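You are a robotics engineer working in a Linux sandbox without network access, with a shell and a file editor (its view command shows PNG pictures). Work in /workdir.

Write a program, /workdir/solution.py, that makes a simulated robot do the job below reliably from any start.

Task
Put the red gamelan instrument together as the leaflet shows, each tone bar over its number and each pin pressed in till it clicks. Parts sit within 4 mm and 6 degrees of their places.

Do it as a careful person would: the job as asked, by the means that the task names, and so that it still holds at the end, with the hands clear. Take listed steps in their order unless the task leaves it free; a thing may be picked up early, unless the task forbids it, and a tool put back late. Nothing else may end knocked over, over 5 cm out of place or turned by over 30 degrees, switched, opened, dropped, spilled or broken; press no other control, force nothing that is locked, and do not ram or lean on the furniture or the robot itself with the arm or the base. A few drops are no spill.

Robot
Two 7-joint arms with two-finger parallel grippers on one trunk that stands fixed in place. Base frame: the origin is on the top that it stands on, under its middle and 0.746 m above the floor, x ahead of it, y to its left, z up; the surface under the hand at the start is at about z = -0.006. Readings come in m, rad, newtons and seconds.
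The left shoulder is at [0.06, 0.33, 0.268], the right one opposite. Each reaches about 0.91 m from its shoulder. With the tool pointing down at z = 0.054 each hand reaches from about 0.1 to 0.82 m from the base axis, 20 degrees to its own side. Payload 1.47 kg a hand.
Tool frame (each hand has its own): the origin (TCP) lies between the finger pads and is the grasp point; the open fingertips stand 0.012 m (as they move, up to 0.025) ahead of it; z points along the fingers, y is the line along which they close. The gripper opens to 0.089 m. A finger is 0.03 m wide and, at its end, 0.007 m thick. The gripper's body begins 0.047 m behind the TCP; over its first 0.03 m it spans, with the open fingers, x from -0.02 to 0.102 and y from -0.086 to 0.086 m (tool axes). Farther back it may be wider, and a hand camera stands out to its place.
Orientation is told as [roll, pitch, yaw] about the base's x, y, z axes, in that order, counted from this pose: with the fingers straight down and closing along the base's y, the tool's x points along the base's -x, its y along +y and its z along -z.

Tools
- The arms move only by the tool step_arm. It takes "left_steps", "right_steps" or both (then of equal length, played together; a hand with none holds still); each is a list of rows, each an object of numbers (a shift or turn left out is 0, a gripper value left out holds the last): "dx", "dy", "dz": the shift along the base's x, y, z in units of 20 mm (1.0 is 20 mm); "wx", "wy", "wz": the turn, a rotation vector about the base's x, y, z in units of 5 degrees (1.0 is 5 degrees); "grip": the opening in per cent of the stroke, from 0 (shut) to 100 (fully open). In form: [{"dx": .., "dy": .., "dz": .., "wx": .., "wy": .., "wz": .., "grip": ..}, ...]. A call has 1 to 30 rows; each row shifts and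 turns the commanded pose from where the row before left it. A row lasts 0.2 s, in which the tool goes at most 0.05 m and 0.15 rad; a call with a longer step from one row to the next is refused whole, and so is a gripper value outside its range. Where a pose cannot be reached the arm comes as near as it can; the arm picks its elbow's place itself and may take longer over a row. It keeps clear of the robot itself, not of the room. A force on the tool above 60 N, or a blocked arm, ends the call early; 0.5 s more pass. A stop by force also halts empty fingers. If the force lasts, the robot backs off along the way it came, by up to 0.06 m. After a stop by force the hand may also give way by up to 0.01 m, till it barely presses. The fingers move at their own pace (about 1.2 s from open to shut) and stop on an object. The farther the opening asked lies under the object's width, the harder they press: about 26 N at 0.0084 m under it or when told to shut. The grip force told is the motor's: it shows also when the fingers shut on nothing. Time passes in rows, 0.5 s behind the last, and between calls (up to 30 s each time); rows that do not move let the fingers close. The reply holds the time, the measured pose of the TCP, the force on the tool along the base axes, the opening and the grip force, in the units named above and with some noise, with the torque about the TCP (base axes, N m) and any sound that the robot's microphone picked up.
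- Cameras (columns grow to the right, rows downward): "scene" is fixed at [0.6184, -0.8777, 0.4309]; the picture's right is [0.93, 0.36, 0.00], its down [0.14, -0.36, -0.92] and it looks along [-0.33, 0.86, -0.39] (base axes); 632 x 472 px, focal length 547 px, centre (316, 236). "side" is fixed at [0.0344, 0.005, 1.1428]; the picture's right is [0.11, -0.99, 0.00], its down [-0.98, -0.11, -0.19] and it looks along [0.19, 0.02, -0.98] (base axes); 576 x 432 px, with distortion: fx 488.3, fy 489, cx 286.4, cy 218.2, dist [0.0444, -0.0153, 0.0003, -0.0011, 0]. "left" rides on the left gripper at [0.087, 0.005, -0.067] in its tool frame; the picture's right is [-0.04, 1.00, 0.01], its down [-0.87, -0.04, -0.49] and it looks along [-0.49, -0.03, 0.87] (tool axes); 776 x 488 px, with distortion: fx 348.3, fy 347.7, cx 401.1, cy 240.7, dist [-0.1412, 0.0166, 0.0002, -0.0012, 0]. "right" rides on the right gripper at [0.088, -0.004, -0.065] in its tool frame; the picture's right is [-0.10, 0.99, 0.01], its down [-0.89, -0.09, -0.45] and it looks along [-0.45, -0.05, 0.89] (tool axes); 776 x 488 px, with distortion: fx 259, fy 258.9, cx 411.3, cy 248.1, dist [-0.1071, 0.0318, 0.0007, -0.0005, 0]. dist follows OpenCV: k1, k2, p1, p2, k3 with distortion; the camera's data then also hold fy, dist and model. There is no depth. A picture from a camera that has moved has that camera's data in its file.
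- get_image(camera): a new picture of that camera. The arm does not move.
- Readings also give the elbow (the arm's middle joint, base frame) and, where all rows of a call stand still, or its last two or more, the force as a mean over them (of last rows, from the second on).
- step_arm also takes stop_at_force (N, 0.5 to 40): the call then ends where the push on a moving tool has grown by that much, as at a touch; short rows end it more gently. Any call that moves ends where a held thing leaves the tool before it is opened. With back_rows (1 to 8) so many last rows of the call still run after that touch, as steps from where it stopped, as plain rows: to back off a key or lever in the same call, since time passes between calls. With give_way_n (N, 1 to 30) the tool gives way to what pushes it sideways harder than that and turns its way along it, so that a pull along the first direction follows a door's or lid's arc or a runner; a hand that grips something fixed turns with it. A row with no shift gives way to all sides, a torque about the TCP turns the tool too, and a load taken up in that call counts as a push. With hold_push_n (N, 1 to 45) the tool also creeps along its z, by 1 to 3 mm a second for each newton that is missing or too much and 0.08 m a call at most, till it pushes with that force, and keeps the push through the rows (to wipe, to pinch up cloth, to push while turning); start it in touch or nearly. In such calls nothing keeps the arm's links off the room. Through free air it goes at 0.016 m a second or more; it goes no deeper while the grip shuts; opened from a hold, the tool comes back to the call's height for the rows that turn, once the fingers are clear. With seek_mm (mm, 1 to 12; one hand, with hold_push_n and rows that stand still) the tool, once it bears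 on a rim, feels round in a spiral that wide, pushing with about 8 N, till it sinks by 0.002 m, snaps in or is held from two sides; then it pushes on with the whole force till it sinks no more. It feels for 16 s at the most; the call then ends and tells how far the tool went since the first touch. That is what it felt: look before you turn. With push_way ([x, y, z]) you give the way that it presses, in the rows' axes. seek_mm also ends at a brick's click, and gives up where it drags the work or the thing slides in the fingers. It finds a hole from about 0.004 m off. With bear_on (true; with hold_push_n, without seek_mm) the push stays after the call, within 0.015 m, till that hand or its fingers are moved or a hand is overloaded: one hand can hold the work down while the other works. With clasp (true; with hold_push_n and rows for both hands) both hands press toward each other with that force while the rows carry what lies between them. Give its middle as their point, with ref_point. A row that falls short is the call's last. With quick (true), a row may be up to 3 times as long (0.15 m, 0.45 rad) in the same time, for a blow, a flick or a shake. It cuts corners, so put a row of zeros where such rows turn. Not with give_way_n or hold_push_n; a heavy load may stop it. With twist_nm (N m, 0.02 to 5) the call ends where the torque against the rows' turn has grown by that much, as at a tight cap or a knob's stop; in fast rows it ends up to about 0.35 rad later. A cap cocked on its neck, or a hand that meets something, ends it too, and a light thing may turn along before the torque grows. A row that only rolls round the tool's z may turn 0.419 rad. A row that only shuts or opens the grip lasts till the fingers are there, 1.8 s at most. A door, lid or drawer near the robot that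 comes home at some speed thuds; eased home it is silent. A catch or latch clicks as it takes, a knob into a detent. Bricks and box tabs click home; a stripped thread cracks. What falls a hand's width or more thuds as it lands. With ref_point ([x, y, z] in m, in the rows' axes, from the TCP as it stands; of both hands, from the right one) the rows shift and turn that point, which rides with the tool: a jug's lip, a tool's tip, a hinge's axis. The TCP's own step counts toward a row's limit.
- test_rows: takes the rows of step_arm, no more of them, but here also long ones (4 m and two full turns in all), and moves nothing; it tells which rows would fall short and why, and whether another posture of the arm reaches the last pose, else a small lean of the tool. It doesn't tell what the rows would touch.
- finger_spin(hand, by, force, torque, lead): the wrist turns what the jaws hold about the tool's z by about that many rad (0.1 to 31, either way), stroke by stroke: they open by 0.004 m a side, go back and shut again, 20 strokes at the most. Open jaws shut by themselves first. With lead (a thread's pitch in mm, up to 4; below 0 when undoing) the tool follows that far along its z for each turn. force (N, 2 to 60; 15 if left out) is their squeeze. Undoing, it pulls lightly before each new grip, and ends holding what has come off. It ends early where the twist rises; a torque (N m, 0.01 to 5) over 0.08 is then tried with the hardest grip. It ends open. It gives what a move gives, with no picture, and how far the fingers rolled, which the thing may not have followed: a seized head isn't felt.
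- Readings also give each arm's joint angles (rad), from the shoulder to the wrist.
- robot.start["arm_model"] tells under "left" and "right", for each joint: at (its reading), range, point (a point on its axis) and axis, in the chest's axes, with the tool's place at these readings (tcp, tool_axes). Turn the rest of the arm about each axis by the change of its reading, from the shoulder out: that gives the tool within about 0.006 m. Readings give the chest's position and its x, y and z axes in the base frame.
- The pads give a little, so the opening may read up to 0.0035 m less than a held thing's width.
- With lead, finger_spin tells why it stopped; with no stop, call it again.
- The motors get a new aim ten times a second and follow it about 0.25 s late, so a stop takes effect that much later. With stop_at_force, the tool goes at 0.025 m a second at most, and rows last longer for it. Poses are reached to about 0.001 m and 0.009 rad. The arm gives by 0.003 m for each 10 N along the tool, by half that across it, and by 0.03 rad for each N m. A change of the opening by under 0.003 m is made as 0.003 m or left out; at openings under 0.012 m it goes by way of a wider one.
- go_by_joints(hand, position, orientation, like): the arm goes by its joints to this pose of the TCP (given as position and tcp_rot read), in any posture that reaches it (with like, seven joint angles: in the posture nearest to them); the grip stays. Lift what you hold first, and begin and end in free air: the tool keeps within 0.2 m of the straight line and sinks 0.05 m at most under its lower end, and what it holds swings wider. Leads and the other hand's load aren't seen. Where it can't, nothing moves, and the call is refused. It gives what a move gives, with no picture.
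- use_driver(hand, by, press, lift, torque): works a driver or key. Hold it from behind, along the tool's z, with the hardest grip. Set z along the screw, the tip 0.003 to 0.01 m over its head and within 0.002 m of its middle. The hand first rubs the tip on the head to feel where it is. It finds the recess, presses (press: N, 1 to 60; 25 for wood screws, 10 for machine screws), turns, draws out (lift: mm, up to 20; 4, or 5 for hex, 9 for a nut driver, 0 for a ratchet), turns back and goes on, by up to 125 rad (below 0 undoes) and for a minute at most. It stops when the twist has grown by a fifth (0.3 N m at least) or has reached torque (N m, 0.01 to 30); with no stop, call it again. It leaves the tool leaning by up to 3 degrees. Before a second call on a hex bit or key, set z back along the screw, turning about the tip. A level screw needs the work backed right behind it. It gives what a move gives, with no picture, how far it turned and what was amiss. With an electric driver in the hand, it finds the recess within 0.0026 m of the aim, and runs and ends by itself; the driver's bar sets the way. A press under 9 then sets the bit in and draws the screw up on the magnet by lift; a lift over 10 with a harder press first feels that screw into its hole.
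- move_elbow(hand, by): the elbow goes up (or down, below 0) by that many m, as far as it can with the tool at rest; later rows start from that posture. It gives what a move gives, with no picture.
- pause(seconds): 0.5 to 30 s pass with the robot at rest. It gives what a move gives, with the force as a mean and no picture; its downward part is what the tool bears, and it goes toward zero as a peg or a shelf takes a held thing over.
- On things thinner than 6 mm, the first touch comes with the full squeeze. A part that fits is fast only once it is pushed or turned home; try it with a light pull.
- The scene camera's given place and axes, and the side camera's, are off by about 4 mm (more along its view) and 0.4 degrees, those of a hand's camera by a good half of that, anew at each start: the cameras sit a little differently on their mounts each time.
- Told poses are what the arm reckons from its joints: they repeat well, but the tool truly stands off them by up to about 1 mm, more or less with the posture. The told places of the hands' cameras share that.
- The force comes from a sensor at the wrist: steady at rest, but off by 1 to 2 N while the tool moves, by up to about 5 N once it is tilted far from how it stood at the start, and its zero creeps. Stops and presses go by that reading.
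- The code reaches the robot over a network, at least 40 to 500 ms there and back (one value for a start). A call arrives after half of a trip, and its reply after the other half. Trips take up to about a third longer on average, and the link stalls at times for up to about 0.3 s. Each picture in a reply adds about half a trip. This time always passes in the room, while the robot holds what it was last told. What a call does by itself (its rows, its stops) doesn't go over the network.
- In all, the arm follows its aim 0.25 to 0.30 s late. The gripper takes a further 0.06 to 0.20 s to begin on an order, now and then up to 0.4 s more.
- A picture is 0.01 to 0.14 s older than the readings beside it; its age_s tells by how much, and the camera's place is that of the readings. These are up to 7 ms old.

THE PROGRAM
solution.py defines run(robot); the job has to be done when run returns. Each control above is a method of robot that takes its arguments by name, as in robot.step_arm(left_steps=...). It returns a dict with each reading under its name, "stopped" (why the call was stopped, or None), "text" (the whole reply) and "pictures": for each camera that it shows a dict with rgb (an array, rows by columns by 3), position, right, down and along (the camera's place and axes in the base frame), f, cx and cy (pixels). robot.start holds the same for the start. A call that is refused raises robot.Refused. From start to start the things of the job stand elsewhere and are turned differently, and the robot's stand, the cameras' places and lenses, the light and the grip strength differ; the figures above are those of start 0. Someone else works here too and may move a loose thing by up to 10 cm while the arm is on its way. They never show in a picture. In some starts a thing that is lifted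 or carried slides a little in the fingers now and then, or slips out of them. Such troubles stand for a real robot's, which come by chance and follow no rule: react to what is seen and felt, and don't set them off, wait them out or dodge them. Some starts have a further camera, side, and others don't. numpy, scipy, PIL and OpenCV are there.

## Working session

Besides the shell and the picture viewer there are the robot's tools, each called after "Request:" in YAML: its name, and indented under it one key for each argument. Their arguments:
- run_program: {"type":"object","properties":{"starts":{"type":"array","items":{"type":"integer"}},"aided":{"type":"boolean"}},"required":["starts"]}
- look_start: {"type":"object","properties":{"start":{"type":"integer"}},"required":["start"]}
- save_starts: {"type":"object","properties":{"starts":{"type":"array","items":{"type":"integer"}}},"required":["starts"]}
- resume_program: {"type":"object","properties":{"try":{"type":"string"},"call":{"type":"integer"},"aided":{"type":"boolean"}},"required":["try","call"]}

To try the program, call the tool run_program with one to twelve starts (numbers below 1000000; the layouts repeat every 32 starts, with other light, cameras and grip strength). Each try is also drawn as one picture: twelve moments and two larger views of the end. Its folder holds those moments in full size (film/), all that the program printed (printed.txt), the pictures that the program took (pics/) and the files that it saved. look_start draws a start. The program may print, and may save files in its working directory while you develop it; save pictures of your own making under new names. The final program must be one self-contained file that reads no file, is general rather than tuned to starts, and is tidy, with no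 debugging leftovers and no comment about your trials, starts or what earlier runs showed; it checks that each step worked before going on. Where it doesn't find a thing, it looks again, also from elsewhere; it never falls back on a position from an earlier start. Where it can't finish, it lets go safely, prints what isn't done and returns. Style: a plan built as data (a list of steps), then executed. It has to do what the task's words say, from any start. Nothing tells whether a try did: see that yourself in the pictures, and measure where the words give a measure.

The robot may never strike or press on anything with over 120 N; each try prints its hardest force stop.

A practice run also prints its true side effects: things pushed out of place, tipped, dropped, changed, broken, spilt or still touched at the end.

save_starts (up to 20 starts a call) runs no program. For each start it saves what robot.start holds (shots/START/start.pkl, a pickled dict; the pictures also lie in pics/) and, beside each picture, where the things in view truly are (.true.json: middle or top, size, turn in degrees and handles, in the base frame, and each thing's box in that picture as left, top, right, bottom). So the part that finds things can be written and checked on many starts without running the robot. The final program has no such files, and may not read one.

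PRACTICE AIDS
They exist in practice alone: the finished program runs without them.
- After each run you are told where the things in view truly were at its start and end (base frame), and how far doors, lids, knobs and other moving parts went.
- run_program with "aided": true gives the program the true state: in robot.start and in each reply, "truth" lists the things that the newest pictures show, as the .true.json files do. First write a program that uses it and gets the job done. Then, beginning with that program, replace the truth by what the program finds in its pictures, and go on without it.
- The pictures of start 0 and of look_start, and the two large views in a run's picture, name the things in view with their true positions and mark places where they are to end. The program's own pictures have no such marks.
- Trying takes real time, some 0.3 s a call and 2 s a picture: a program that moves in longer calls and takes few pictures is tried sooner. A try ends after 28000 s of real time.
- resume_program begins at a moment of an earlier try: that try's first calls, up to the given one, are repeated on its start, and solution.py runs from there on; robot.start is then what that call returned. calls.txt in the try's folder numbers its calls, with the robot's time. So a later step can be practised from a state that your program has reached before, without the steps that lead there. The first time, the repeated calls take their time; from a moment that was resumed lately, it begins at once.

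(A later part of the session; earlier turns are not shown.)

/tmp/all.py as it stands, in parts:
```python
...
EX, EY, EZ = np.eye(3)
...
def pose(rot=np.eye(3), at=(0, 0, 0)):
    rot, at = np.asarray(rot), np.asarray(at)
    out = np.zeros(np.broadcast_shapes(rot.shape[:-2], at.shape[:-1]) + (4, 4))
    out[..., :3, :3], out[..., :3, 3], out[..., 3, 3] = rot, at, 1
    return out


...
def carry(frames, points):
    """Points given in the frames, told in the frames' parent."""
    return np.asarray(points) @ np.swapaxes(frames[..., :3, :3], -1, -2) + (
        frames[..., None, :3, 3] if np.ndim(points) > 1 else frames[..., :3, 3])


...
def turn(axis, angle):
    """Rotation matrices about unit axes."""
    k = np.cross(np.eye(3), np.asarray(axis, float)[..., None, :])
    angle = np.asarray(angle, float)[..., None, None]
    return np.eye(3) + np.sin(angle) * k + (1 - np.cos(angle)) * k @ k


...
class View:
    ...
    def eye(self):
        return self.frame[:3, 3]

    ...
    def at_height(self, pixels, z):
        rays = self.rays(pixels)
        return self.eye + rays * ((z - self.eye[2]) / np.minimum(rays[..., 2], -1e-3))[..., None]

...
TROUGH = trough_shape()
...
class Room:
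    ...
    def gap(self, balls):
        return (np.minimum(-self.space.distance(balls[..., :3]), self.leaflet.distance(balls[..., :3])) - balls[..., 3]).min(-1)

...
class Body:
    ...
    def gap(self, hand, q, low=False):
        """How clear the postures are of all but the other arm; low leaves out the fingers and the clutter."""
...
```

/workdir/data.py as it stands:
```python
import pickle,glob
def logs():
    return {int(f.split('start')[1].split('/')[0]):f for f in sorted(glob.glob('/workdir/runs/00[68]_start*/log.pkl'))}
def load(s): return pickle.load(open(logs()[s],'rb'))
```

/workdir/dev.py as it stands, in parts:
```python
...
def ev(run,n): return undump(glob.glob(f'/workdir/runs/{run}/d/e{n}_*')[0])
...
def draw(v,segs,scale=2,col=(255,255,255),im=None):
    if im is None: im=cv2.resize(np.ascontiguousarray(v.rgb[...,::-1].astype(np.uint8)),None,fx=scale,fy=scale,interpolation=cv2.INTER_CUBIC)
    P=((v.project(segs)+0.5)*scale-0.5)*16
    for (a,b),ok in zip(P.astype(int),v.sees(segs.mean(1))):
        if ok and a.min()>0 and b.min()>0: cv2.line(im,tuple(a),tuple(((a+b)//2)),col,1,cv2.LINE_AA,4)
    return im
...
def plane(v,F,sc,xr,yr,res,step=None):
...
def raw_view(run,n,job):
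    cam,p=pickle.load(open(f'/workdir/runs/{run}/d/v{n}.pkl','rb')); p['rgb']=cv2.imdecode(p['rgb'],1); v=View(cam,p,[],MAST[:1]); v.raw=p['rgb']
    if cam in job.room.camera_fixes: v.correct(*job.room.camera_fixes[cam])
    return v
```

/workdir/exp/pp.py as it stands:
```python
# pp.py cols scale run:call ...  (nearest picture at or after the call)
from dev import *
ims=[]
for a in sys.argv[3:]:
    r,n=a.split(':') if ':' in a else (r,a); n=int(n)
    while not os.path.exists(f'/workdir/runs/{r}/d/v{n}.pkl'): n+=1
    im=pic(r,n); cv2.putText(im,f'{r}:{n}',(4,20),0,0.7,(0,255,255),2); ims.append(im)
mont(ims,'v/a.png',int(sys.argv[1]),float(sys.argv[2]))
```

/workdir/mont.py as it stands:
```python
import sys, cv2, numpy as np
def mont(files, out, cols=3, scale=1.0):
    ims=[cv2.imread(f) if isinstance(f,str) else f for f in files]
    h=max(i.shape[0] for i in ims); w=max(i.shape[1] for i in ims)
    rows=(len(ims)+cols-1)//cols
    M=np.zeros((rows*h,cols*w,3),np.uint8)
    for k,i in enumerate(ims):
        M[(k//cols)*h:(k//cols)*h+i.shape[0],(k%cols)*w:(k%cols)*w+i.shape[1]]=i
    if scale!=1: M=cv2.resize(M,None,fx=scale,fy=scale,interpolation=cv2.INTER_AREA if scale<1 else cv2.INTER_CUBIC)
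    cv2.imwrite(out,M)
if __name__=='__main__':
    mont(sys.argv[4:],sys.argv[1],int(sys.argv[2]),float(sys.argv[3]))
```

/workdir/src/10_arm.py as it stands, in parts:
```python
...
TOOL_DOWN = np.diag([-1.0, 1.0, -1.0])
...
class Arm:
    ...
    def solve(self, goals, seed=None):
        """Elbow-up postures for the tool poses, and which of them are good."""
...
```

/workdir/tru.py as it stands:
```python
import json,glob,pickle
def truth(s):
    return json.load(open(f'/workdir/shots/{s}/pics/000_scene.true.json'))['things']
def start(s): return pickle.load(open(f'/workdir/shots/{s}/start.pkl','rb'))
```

View /workdir/v/a.png

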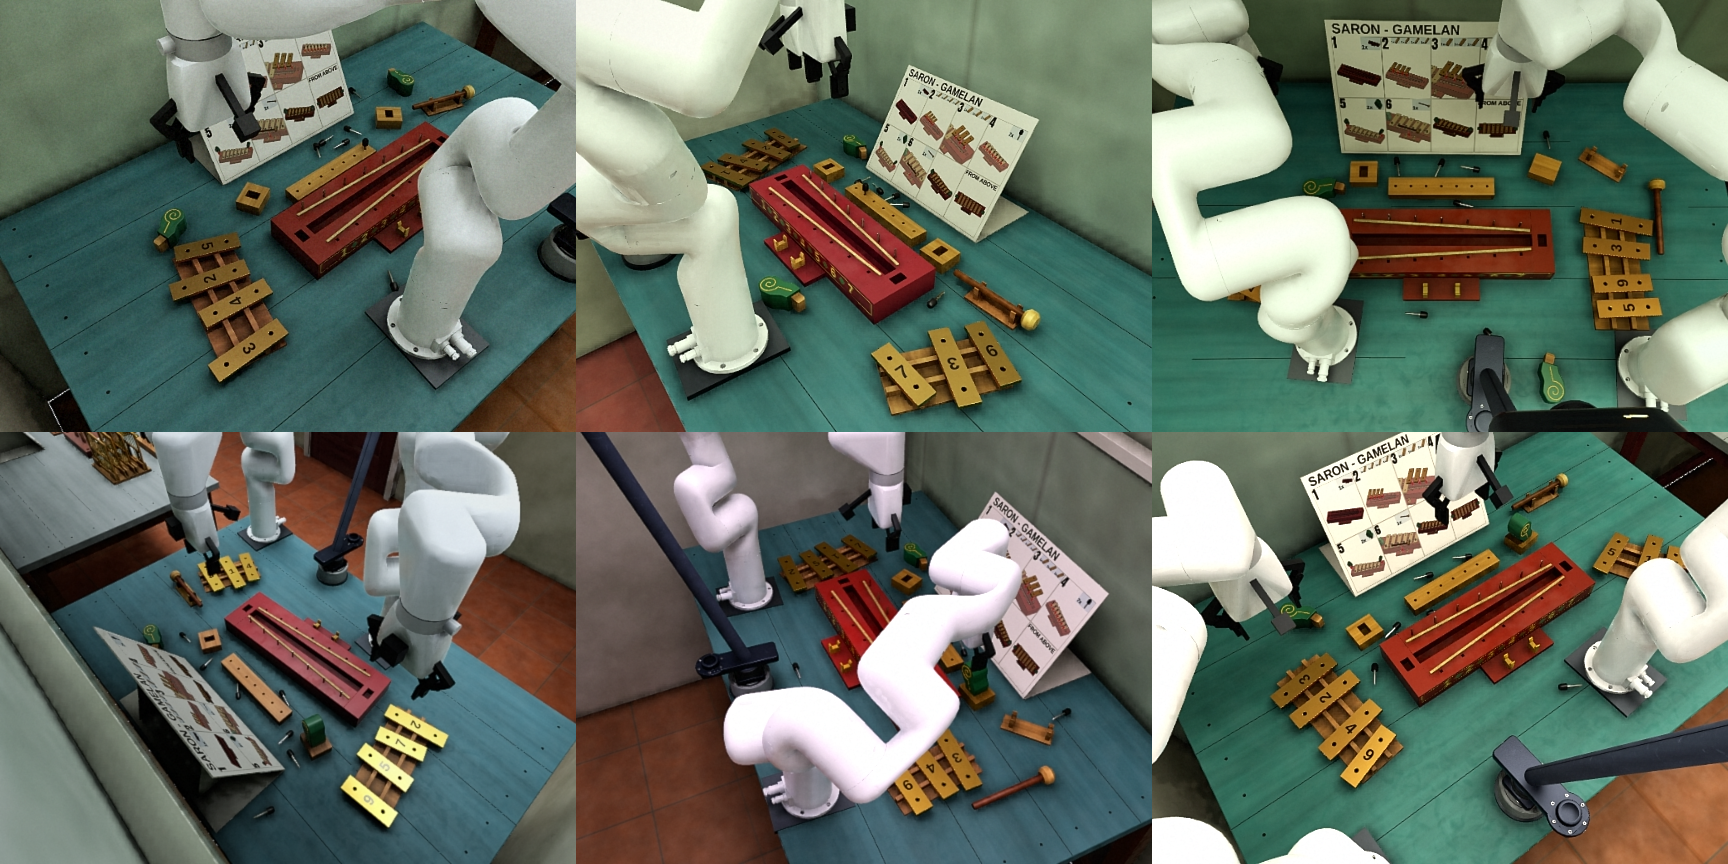

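Request:
save_starts:
  starts: [56,49]

```text
shots/56: start.pkl, pics/000_scene.true.json, pics/000_right.true.json, pics/000_left.true.json, pics/000_side.true.json
shots/49: start.pkl, pics/000_scene.true.json, pics/000_right.true.json, pics/000_left.true.json, pics/000_side.true.json
```

```bash
cd /workdir && cat > exp/x.py <<'E'
import tru,numpy as np
for a,b in ((24,56),(17,49)):
    for s,t in zip(tru.truth(a),tru.truth(b)): print(s['name'][:12],s['centre'],s['yaw'],'|',t['name'][:12],t['centre'],t['yaw'])
E
./py exp/x.py; python3 mont.py v/a.png 2 1.0 shots/{24,56}/pics/000_scene.png
```

```text
saron trough [0.307, 0.194, 0.031] -86.0 | saron trough [0.307, 0.194, 0.031] -86.0
tone bar [0.271, -0.132, 0.019] 166.0 | tone bar [0.271, -0.132, 0.019] 166.0
tone bar [0.349, 0.588, 0.019] -13.0 | tone bar [0.349, 0.588, 0.019] -13.0
tone bar [0.193, 0.604, 0.019] -179.0 | tone bar [0.193, 0.604, 0.019] -179.0
tone bar [0.28, 0.575, 0.019] -4.0 | tone bar [0.28, 0.575, 0.019] -4.0
tone bar [0.417, 0.555, 0.019] 161.0 | tone bar [0.417, 0.555, 0.019] 161.0
tone bar [0.324, -0.175, 0.019] -15.0 | tone bar [0.324, -0.175, 0.019] -15.0
tone bar [0.202, -0.109, 0.019] 145.0 | tone bar [0.202, -0.109, 0.019] 145.0
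end scroll [0.503, 0.593, 0.013] 17.0 | end scroll [0.503, 0.593, 0.013] 17.0
end scroll [0.594, -0.126, 0.013] -113.0 | end scroll [0.594, -0.126, 0.013] -113.0
wooden malle [0.469, -0.149, 0.022] -104.0 | wooden malle [0.469, -0.149, 0.022] -104.0
bar pin [0.507, 0.146, 0.001] 0.0 | bar pin [0.507, 0.146, 0.001] 0.0
bar pin [0.539, 0.164, 0.001] 7.0 | bar pin [0.539, 0.164, 0.001] 7.0
bar pin [0.159, 0.31, 0.002] -26.0 | bar pin [0.159, 0.31, 0.002] -26.0
bar pin [0.637, -0.009, 0.002] 178.0 | bar pin [0.636, -0.009, 0.002] 178.0
bar pin [0.523, 0.204, 0.001] 67.0 | bar pin [0.523, 0.204, 0.001] 67.0
saron trough [0.316, -0.177, 0.029] -84.0 | saron trough [0.316, -0.177, 0.029] -84.0
tone bar [0.225, 0.182, 0.014] -156.0 | tone bar [0.225, 0.182, 0.014] -156.0
tone bar [0.36, 0.248, 0.014] -156.0 | tone bar [0.36, 0.248, 0.014] -156.0
tone bar [0.343, -0.579, 0.015] 161.0 | tone bar [0.343, -0.579, 0.015] 161.0
tone bar [0.282, 0.216, 0.014] 34.0 | tone bar [0.282, 0.216, 0.014] 34.0
tone bar [0.422, 0.286, 0.014] 9.0 | tone bar [0.422, 0.286, 0.014] 9.0
tone bar [0.412, -0.594, 0.015] -14.0 | tone bar [0.412, -0.594, 0.015] -14.0
tone bar [0.265, -0.549, 0.015] 5.0 | tone bar [0.265, -0.549, 0.015] 5.0
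end scroll [0.573, 0.13, 0.01] 165.0 | end scroll [0.573, 0.13, 0.01] 165.0
end scroll [0.172, -0.286, 0.01] -168.0 | end scroll [0.172, -0.286, 0.01] -168.0
wooden malle [0.499, -0.506, 0.019] -79.0 | wooden malle [0.499, -0.506, 0.019] -79.0
bar pin [0.533, -0.114, -0.002] 91.0 | bar pin [0.533, -0.114, -0.002] 91.0
bar pin [0.475, -0.09, 0.021] -84.0 | bar pin [0.475, -0.09, 0.021] -84.0
bar pin [0.437, -0.115, -0.002] 152.0 | bar pin [0.437, -0.116, -0.002] 152.0
bar pin [0.534, -0.149, -0.002] 144.0 | bar pin [0.535, -0.149, -0.002] 144.0
bar pin [0.421, -0.44, -0.002] 17.0 | bar pin [0.42, -0.44, -0.002] 17.0
```

View /workdir/v/a.png

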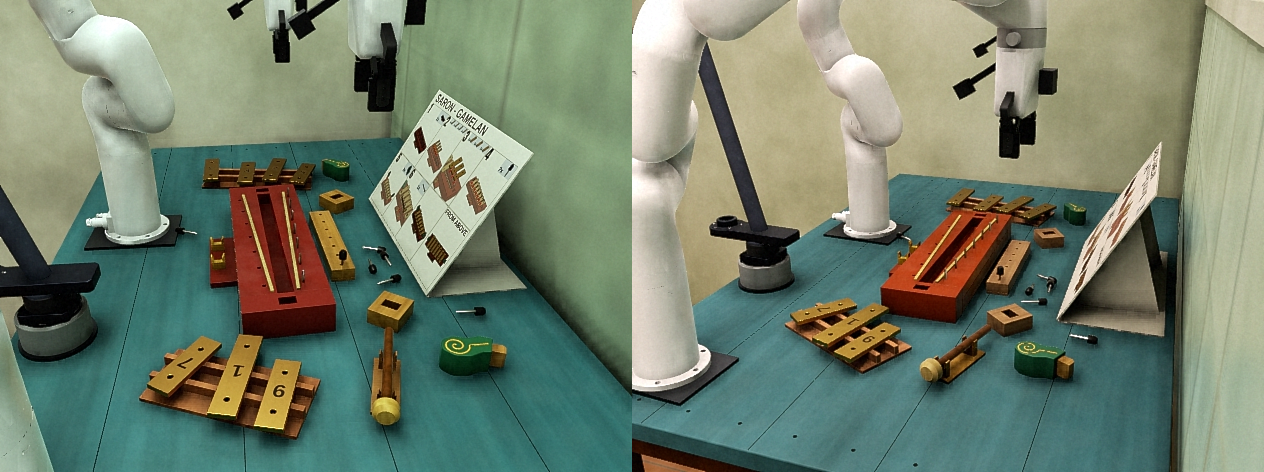

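```bash
cd /workdir && cat > exp/x.py <<'E'
from dev import *
c=ev('013_start12',7); job=c['job']; b=job.body; arm=b.arms['left']
for r in (0.11,0.13,0.16,0.2):
  for seed in ([0,-.4,.4,2.8,2.7,-.7,0],[0,-.4,.4,2.8,-2.7,-.7,0],[0,-.4,1.,2.8,-2.7,-.7,0],[0,-.4,1.,2.8,2.3,-.7,0]):
    T=pose(TOOL_DOWN@turn(EZ,np.pi),[[.06+r,.33,z] for z in (.19,.07,.02)]); s=np.array(seed,float); s[0]=-s[2]
    q,ok=arm.solve(T,s); print(r,seed[2],seed[4],q[0,:6],q[2,:6],ok,b.gap('left',q,True))
E
./py exp/x.py
```

```text
0.11 0.4 2.7 [-0.822 -0.867  0.4    2.722  3.024 -1.231] [-0.54  -0.208  0.4    2.979  3.024 -0.344] [False False False] [-0.025 -0.015 -0.019]
0.11 0.4 -2.7 [-0.864 -0.866  0.4    2.792 -2.817 -1.194] [-0.543 -0.198  0.4    2.994 -2.909 -0.339] [ True  True  True] [-0.029 -0.029 -0.03 ]
0.11 1.0 -2.7 [-2.045 -1.756  1.     2.931 -2.09  -1.628] [-1.479 -0.6    1.     3.129 -2.142 -0.6  ] [False False False] [ 0.013 -0.026 -0.026]
0.11 1.0 2.3 [-0.896 -0.89   1.     2.516  3.024 -0.891] [-1.193 -0.764  1.     2.906  3.024 -0.657] [False False False] [0.024 0.028 0.002]
0.13 0.4 2.7 [-0.722 -0.751  0.4    2.675  3.024 -1.161] [-0.474 -0.126  0.4    2.912  3.024 -0.339] [False False False] [-0.     0.002 -0.004]
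0.13 0.4 -2.7 [-0.746 -0.741  0.4    2.732 -2.846 -1.127] [-0.476 -0.122  0.4    2.92  -2.998 -0.337] [ True  True  True] [-0.009 -0.009 -0.01 ]
0.13 1.0 -2.7 [-2.028 -1.665  1.     2.864 -2.103 -1.628] [-1.358 -0.359  1.     3.011 -2.38  -0.443] [False  True  True] [ 0.039 -0.009 -0.01 ]
0.13 1.0 2.3 [-0.934 -0.822  1.     2.47   3.024 -0.888] [-1.234 -0.663  1.     2.87   3.024 -0.629] [False False False] [ 0.04  -0.01   0.015]
0.16 0.4 2.7 [-0.622 -0.595  0.4    2.601  3.024 -1.083] [-0.411 -0.026  0.4    2.813  3.024 -0.35 ] [False False False] [0.026 0.028 0.023]
0.16 0.4 -2.7 [-0.633 -0.581  0.4    2.641 -2.894 -1.058] [-0.414 -0.026  0.4    2.815 -3.024 -0.35 ] [ True  True False] [0.021 0.021 0.022]
0.16 1.0 -2.7 [-1.707 -1.099  1.     2.725 -2.254 -1.329] [-1.049 -0.046  1.     2.817 -3.024 -0.351] [False  True False] [0.058 0.021 0.02 ]
0.16 1.0 2.3 [-1.245 -0.83   1.     2.423  3.024 -1.131] [-1.045 -0.045  1.     2.81   3.024 -0.351] [False False False] [0.073 0.024 0.025]
0.2 0.4 2.7 [-0.534 -0.409  0.4    2.491  3.024 -1.017] [-0.366  0.087  0.4    2.679  3.024 -0.383] [False False False] [0.064 0.065 0.06 ]
0.2 0.4 -2.7 [-0.538 -0.398  0.4    2.516 -2.962 -1.003] [-0.37   0.083  0.4    2.675 -3.024 -0.384] [ True False False] [0.06  0.061 0.064]
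0.2 1.0 -2.7 [-1.694 -1.05   1.     2.619 -2.305 -1.354] [-0.913  0.111  1.     2.675 -3.024 -0.392] [False  True False] [0.074 0.06  0.067]
0.2 1.0 2.3 [-1.164 -0.546  1.     2.358  3.024 -1.355] [-0.894  0.132  1.     2.691  2.848 -0.394] [False False  True] [0.065 0.07  0.06 ]
```

```bash
cd /workdir && grep -n "HELD pin" runs/013_start0/log.txt | awk '{print}' | head -12 | cut -c1-100; grep -h "left the tool" runs/013_*/log.txt | cut -c1-190 | head -14; grep -n "not where" runs/013_start9/log.txt | head -2
```

```text
408:[359 672s]    . HELD pin [-1.2 -0.1  1.2] tilt 54
414:[367 682s]    . HELD pin [ 0.1  0.4 -1.1] tilt 54
421:[373 695s]    . HELD pin [ 0.8  0.2 -1.8] tilt 0
427:[377 700s]    . HELD pin [-0.1 -0.2 -1.9] tilt 0
433:[381 704s]    . HELD pin [-0.3 -0.1 -2.4] tilt 5
440:[386 711s]    . HELD pin [-7.5 -0.4 -4. ] tilt 31
449:[393 720s]    . HELD pin [-7.8 -0.6 -4.7] tilt 33
458:[400 729s]    . HELD pin [-8.3 -0.7 -4.3] tilt 33
467:[407 737s]    . HELD pin [-8.4  0.2 -4.8] tilt 35
474:[412 745s]    . HELD pin [-8.2 -0.3 -4.4] tilt 36
483:[419 754s]    . HELD pin [-7.9 -0.4 -5.9] tilt 37
490:[424 761s]    . HELD pin [-9.1 -0.5 -4.9] tilt 37
[194 363s]    . l st [  0.    0.  118.8] p [303.5 417.1 186.4] F [-0.6 -0.1  0.4] w 0.0 stopped: stopped in row 4 (left hand): the held thing left the tool; the commanded pose is now the mea
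[800 1439s]    . l st [0 0 0] p [373.3 116.3 187.9] F [-1.9  0.1  0.3] w 15.5 stopped: stopped in row 1 (right hand): the held thing left the tool; the commanded pose is now the measured one
[817 1474s]    . r st [0 0 0] p [433.9  49.   36.5] F [-0.5 -0.4  2.3] w 0.0 stopped: stopped in row 1 (right hand): the held thing left the tool; the commanded pose is now the measured one
[209 396s]    . l st [  0.   0. 120.] p [159.8   1.8 149.8] F [ 0.   0.4 -0.2] w 0.0 stopped: stopped in row 5 (left hand): the held thing left the tool; the commanded pose is now the measur
[128 246s]    . r st [ 0.  0. 30.] stop_at_f=40 p [270.2 205.6  68.8] F [ 0.1  0.1 -0.1] w 5.3 stopped: stopped in row 6 (right hand): the held thing left the tool; the commanded pose is now
[210 390s]    . r st [  0.    0.  108.4] p [213.2 191.8 177.4] F [ 0.5 -0.3  0.2] w 0.0 stopped: stopped in row 4 (right hand): the held thing left the tool; the commanded pose is now the me
[644 1105s]    . r go  p [179.4  47.8 178.4] F [-0.7 -0.1 -0.5] w 15.6 stopped: stopped (right hand): the held thing left the tool; the commanded pose is now the measured one heard: thud, th
[174 396s]    . l st [  0.    0.  110.5] p [211.7 358.4 160.4] F [ 0.4 -1.6  0.3] w 7.2 stopped: stopped in row 4 (left hand): the held thing left the tool; the commanded pose is now the mea
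[229 515s]    . r st [   0.3    0.  -157. ] stop_at_f=3 p [120.  -74.7 170.4] F [-0.1 -0.8  0.3] w 15.7 stopped: stopped in row 3 (right hand): the held thing left the tool; the commanded po
[321 693s]    . r st [  0.    0.  133.4] p [ 553.9 -336.1  153.7] F [ 0.7 -0.2 -0.1] w 0.0 stopped: stopped in row 5 (right hand): the held thing left the tool; the commanded pose is now the
[753 1502s]    . l st [   0.    -0.4 -157.4] stop_at_f=3 p [199.9 125.6 164.2] F [ 0.5  0.  -0.8] w 0.0 stopped: stopped in row 10 (left hand): the held thing left the tool; the commanded po
248:[225 508s] !! drift  the trough is not where it was
249:[225 508s] !! insert e55 the trough is not where it was
```

```bash
cd /workdir && ./lg 013_start0 370 392 150; grep -n "HELD pin.*4[0-9]\.[0-9]\]" runs/013_*/log.txt | head -2; ./lg 013_start9 220 226 200; ./py exp/pp.py 2 1 013_start9:225 013_start0:373
```

```text
[370 688s] l go p [215.5 485.1 559.7] F [-1. 0.1 0.3] w 14.9
[371 691s] r go p [262.1 198.7 218.1] F [-0.1 0.1 -0.5] w 16.1
[372 695s] r st [0.1 -0.2 -72.4] sf=6.0 p [262.4 199. 154.1] F [-0.3 -0.1 -0.7] w 16.1 TOUCH
[373 695s] HELD pin [0.8 0.2 -1.8] tilt 0
[373 695s] drift -> [0.9 2.7 -0.3 0. 0. -0.4] (0.0s)
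[373 695s] seen_near tone bar 1 -> [-0.1 0.6 -0.1 0. 0. -0.5] (0.0s)
[374 697s] r st [4.3 -0.4 -18.6] sf=4 p [262.9 198.7 153.3] F [0.1 0. 0.2] w 16.1 TOUCH
[375 698s] r st [0. 0. 12.] p [262.5 198.5 165.4] F [-0.1 0.1 -0.7] w 16.1
[376 700s] r st [-0.3 -0. -19.7] sf=6.0 p [262.2 198.6 153. ] F [0.2 0.1 0.1] w 16.1 TOUCH
[377 700s] HELD pin [-0.1 -0.2 -1.9] tilt 0
[377 700s] drift -> [0.9 2.6 0. 0. 0. -0.4] (0.0s)
[377 700s] seen_near tone bar 1 -> [0. 1. -0.1 0. 0. -0.3] (0.0s)
[378 702s] r st [4.9 -0.3 -17.3] sf=4 p [262.5 198.8 153. ] F [0.2 0.4 -0.3] w 16.1 TOUCH
[379 703s] r st [0. 0. 12.] p [262.2 198.7 165.2] F [-0.2 0.3 -0.4] w 16.1
[380 704s] r st [-0. -0.2 -19.5] sf=6.0 p [261.5 198. 145.5] F [-1.7 -0.5 0.8] w 16.1
[381 704s] HELD pin [-0.3 -0.1 -2.4] tilt 5
[381 704s] drift -> [1. 2.8 -0.3 0. 0. -0.4] (0.0s)
[381 704s] seen_near tone bar 1 -> [-0.2 1. -0.1 0. 0. -0.4] (0.0s)
[382 707s] r st [8.6 0.5 -10.1] sf=4 p [270.6 198.2 136.2] F [-1.6 -0.3 2.2] w 15.5
[383 709s] r st [-0.5 0.3 -13.8] sf=4 p [268.3 198.2 122.8] F [-1.6 0.1 -0.1] w 15.5 TOUCH
[384 710s] r st [0. 0. 19.6] p [269.3 198.9 142.4] F [-0.2 0.6 -0.5] w 15.5
[385 711s] r st [-7.1 -0.4 3.3] sf=6.0 p [262.8 198.6 145.9] F [0.1 0.2 -0.5] w 15.5
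[386 711s] HELD pin [-7.5 -0.4 -4. ] tilt 31
[386 711s] drift -> [0.9 2.5 -0.3 0. 0. -0.4] (0.0s)
[386 711s] seen_near tone bar 1 -> [-0. 0.9 -0.1 0. 0. -0.3] (0.1s)
[387 714s] r st [1.2 -0.2 -10.4] sf=4 p [264.1 198.3 135.4] F [-0.2 0.3 -0.5] w 15.5
[388 716s] r st [-0.1 0.1 -12.9] sf=4 p [264. 198.1 122. ] F [0. 0.2 -0.4] w 15.5
[389 716s] r st [-1. -0.1 -0.5] sf=4 p [263. 198.2 122.3] F [0. 0.3 -0.5] w 15.5
[390 718s] r st [0. -0.2 -27.8] sf=4 p [263. 198.7 121.4] F [-0.1 0.1 -0.4] w 15.5 TOUCH
[391 719s] r st [0. 0. 21.1] p [262.9 198.3 143.4] F [-0.3 0.1 -0.4] w 15.5
[392 720s] r st [-0.7 0.2 2.3] sf=6.0 p [262. 197.7 145.2] F [-0.2 0.1 -0.4] w 15.5
runs/013_start0/log.txt:1157:[1009 1818s]    . HELD pin [-6.1  0.1 44.2] tilt 4
runs/013_start0/log.txt:1164:[1014 1825s]    . HELD pin [-6.2 -0.2 43.7] tilt 4
[220 501s] HELD tone bar 7 [0.9 0.4 4.5] tilt 0
[220 501s] measure_load e56 right -> [-2.8 0.3 7.8 -0. -0.2 0. ] 0.70 (0.0s)
[220 501s] drift -> [-1.1 -2.1 1.2 0. 0. 0.3] (0.0s)
[221 503s] r st [-3.9 1.3 0.1] sf=4 p [335.2 -241.2 112.9] F [0.4 -0.3 -2.8] w 39.7
[222 505s] r st [-0.3 0.2 -27. ] sf=4 p [334.6 -241.2 104. ] F [0. -0.7 -2.2] w 39.7 TOUCH
[223 507s] r st [0. 0. 15.7] p [335.4 -240.9 120.3] F [0.3 -0.4 -3.4] w 39.7
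[224 508s] r st [0.7 -1.3 1.2] sf=6.0 p [335.3 -242.1 120.9] F [0.4 -0.5 -3.4] w 39.7
[225 508s] HELD tone bar 7 [3.2 -0.1 -3. ] tilt 0
[225 508s] measure_load e57 right -> [0.2 0.2 -0.1 -0. -0.1 -0. ] 0.68 (0.0s)
[225 508s] !! drift the trough is not where it was
[225 508s] !! insert e55 the trough is not where it was
[225 508s] !! carry_out e51 the trough is not where it was
[226 510s] r st [0 0 0] p [335.5 -242. 121. ] F [0.2 -0.4 -3.3] w 39.7
[226 510s] >> set_down e58 right
```

View /workdir/v/a.png

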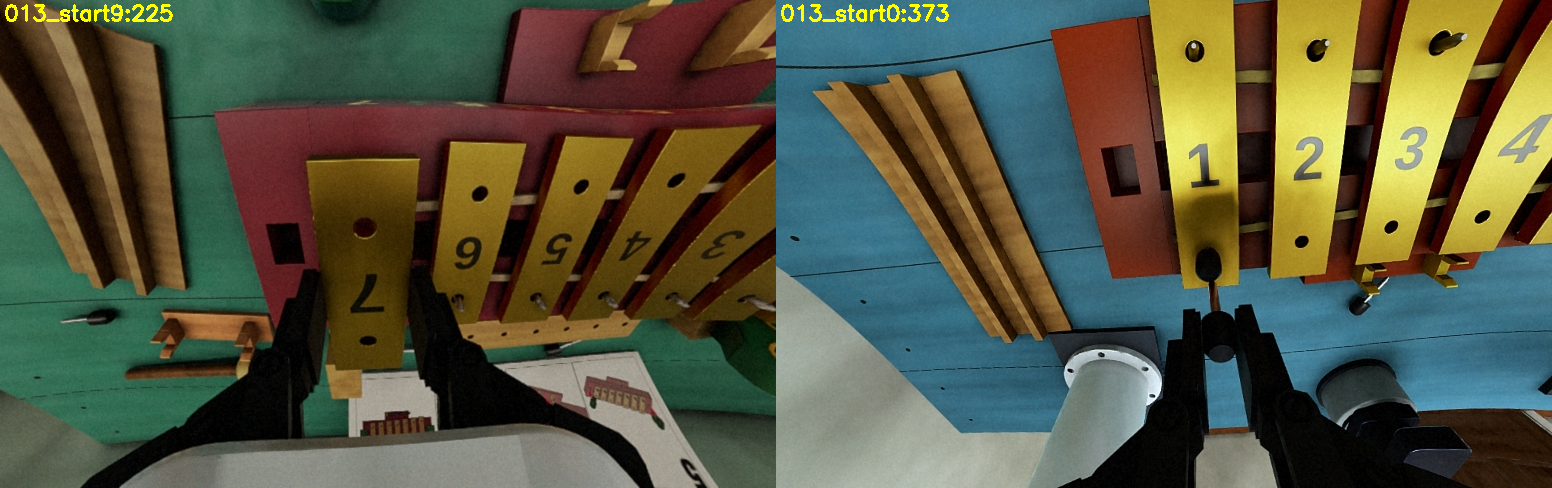

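```bash
cd /workdir && cat > exp/x.py <<'E'
from dev import *
c=ev('013_start0',7); job=c['job']; r=job.room; v=raw_view('013_start0',373,job)
print(r.scale)
p=v.at_height(np.array([150.,180]),r.table_z+.021*r.scale); F=pose(r.trough[:3,:3],p)
a=plane(v,F,r.scale,(-70,70),(-60,60),.2,10)
c=ev('013_start9',57); job=c['job']; r=job.room; v=c['args'][1][0]
im=draw(v,carry(r.trough@pose(r.scale*np.eye(3)),TROUGH.segments),1.4)
mont([a,im],'v/a.png',2)
E
./py exp/x.py
```

```text
1.0603515019812055
```

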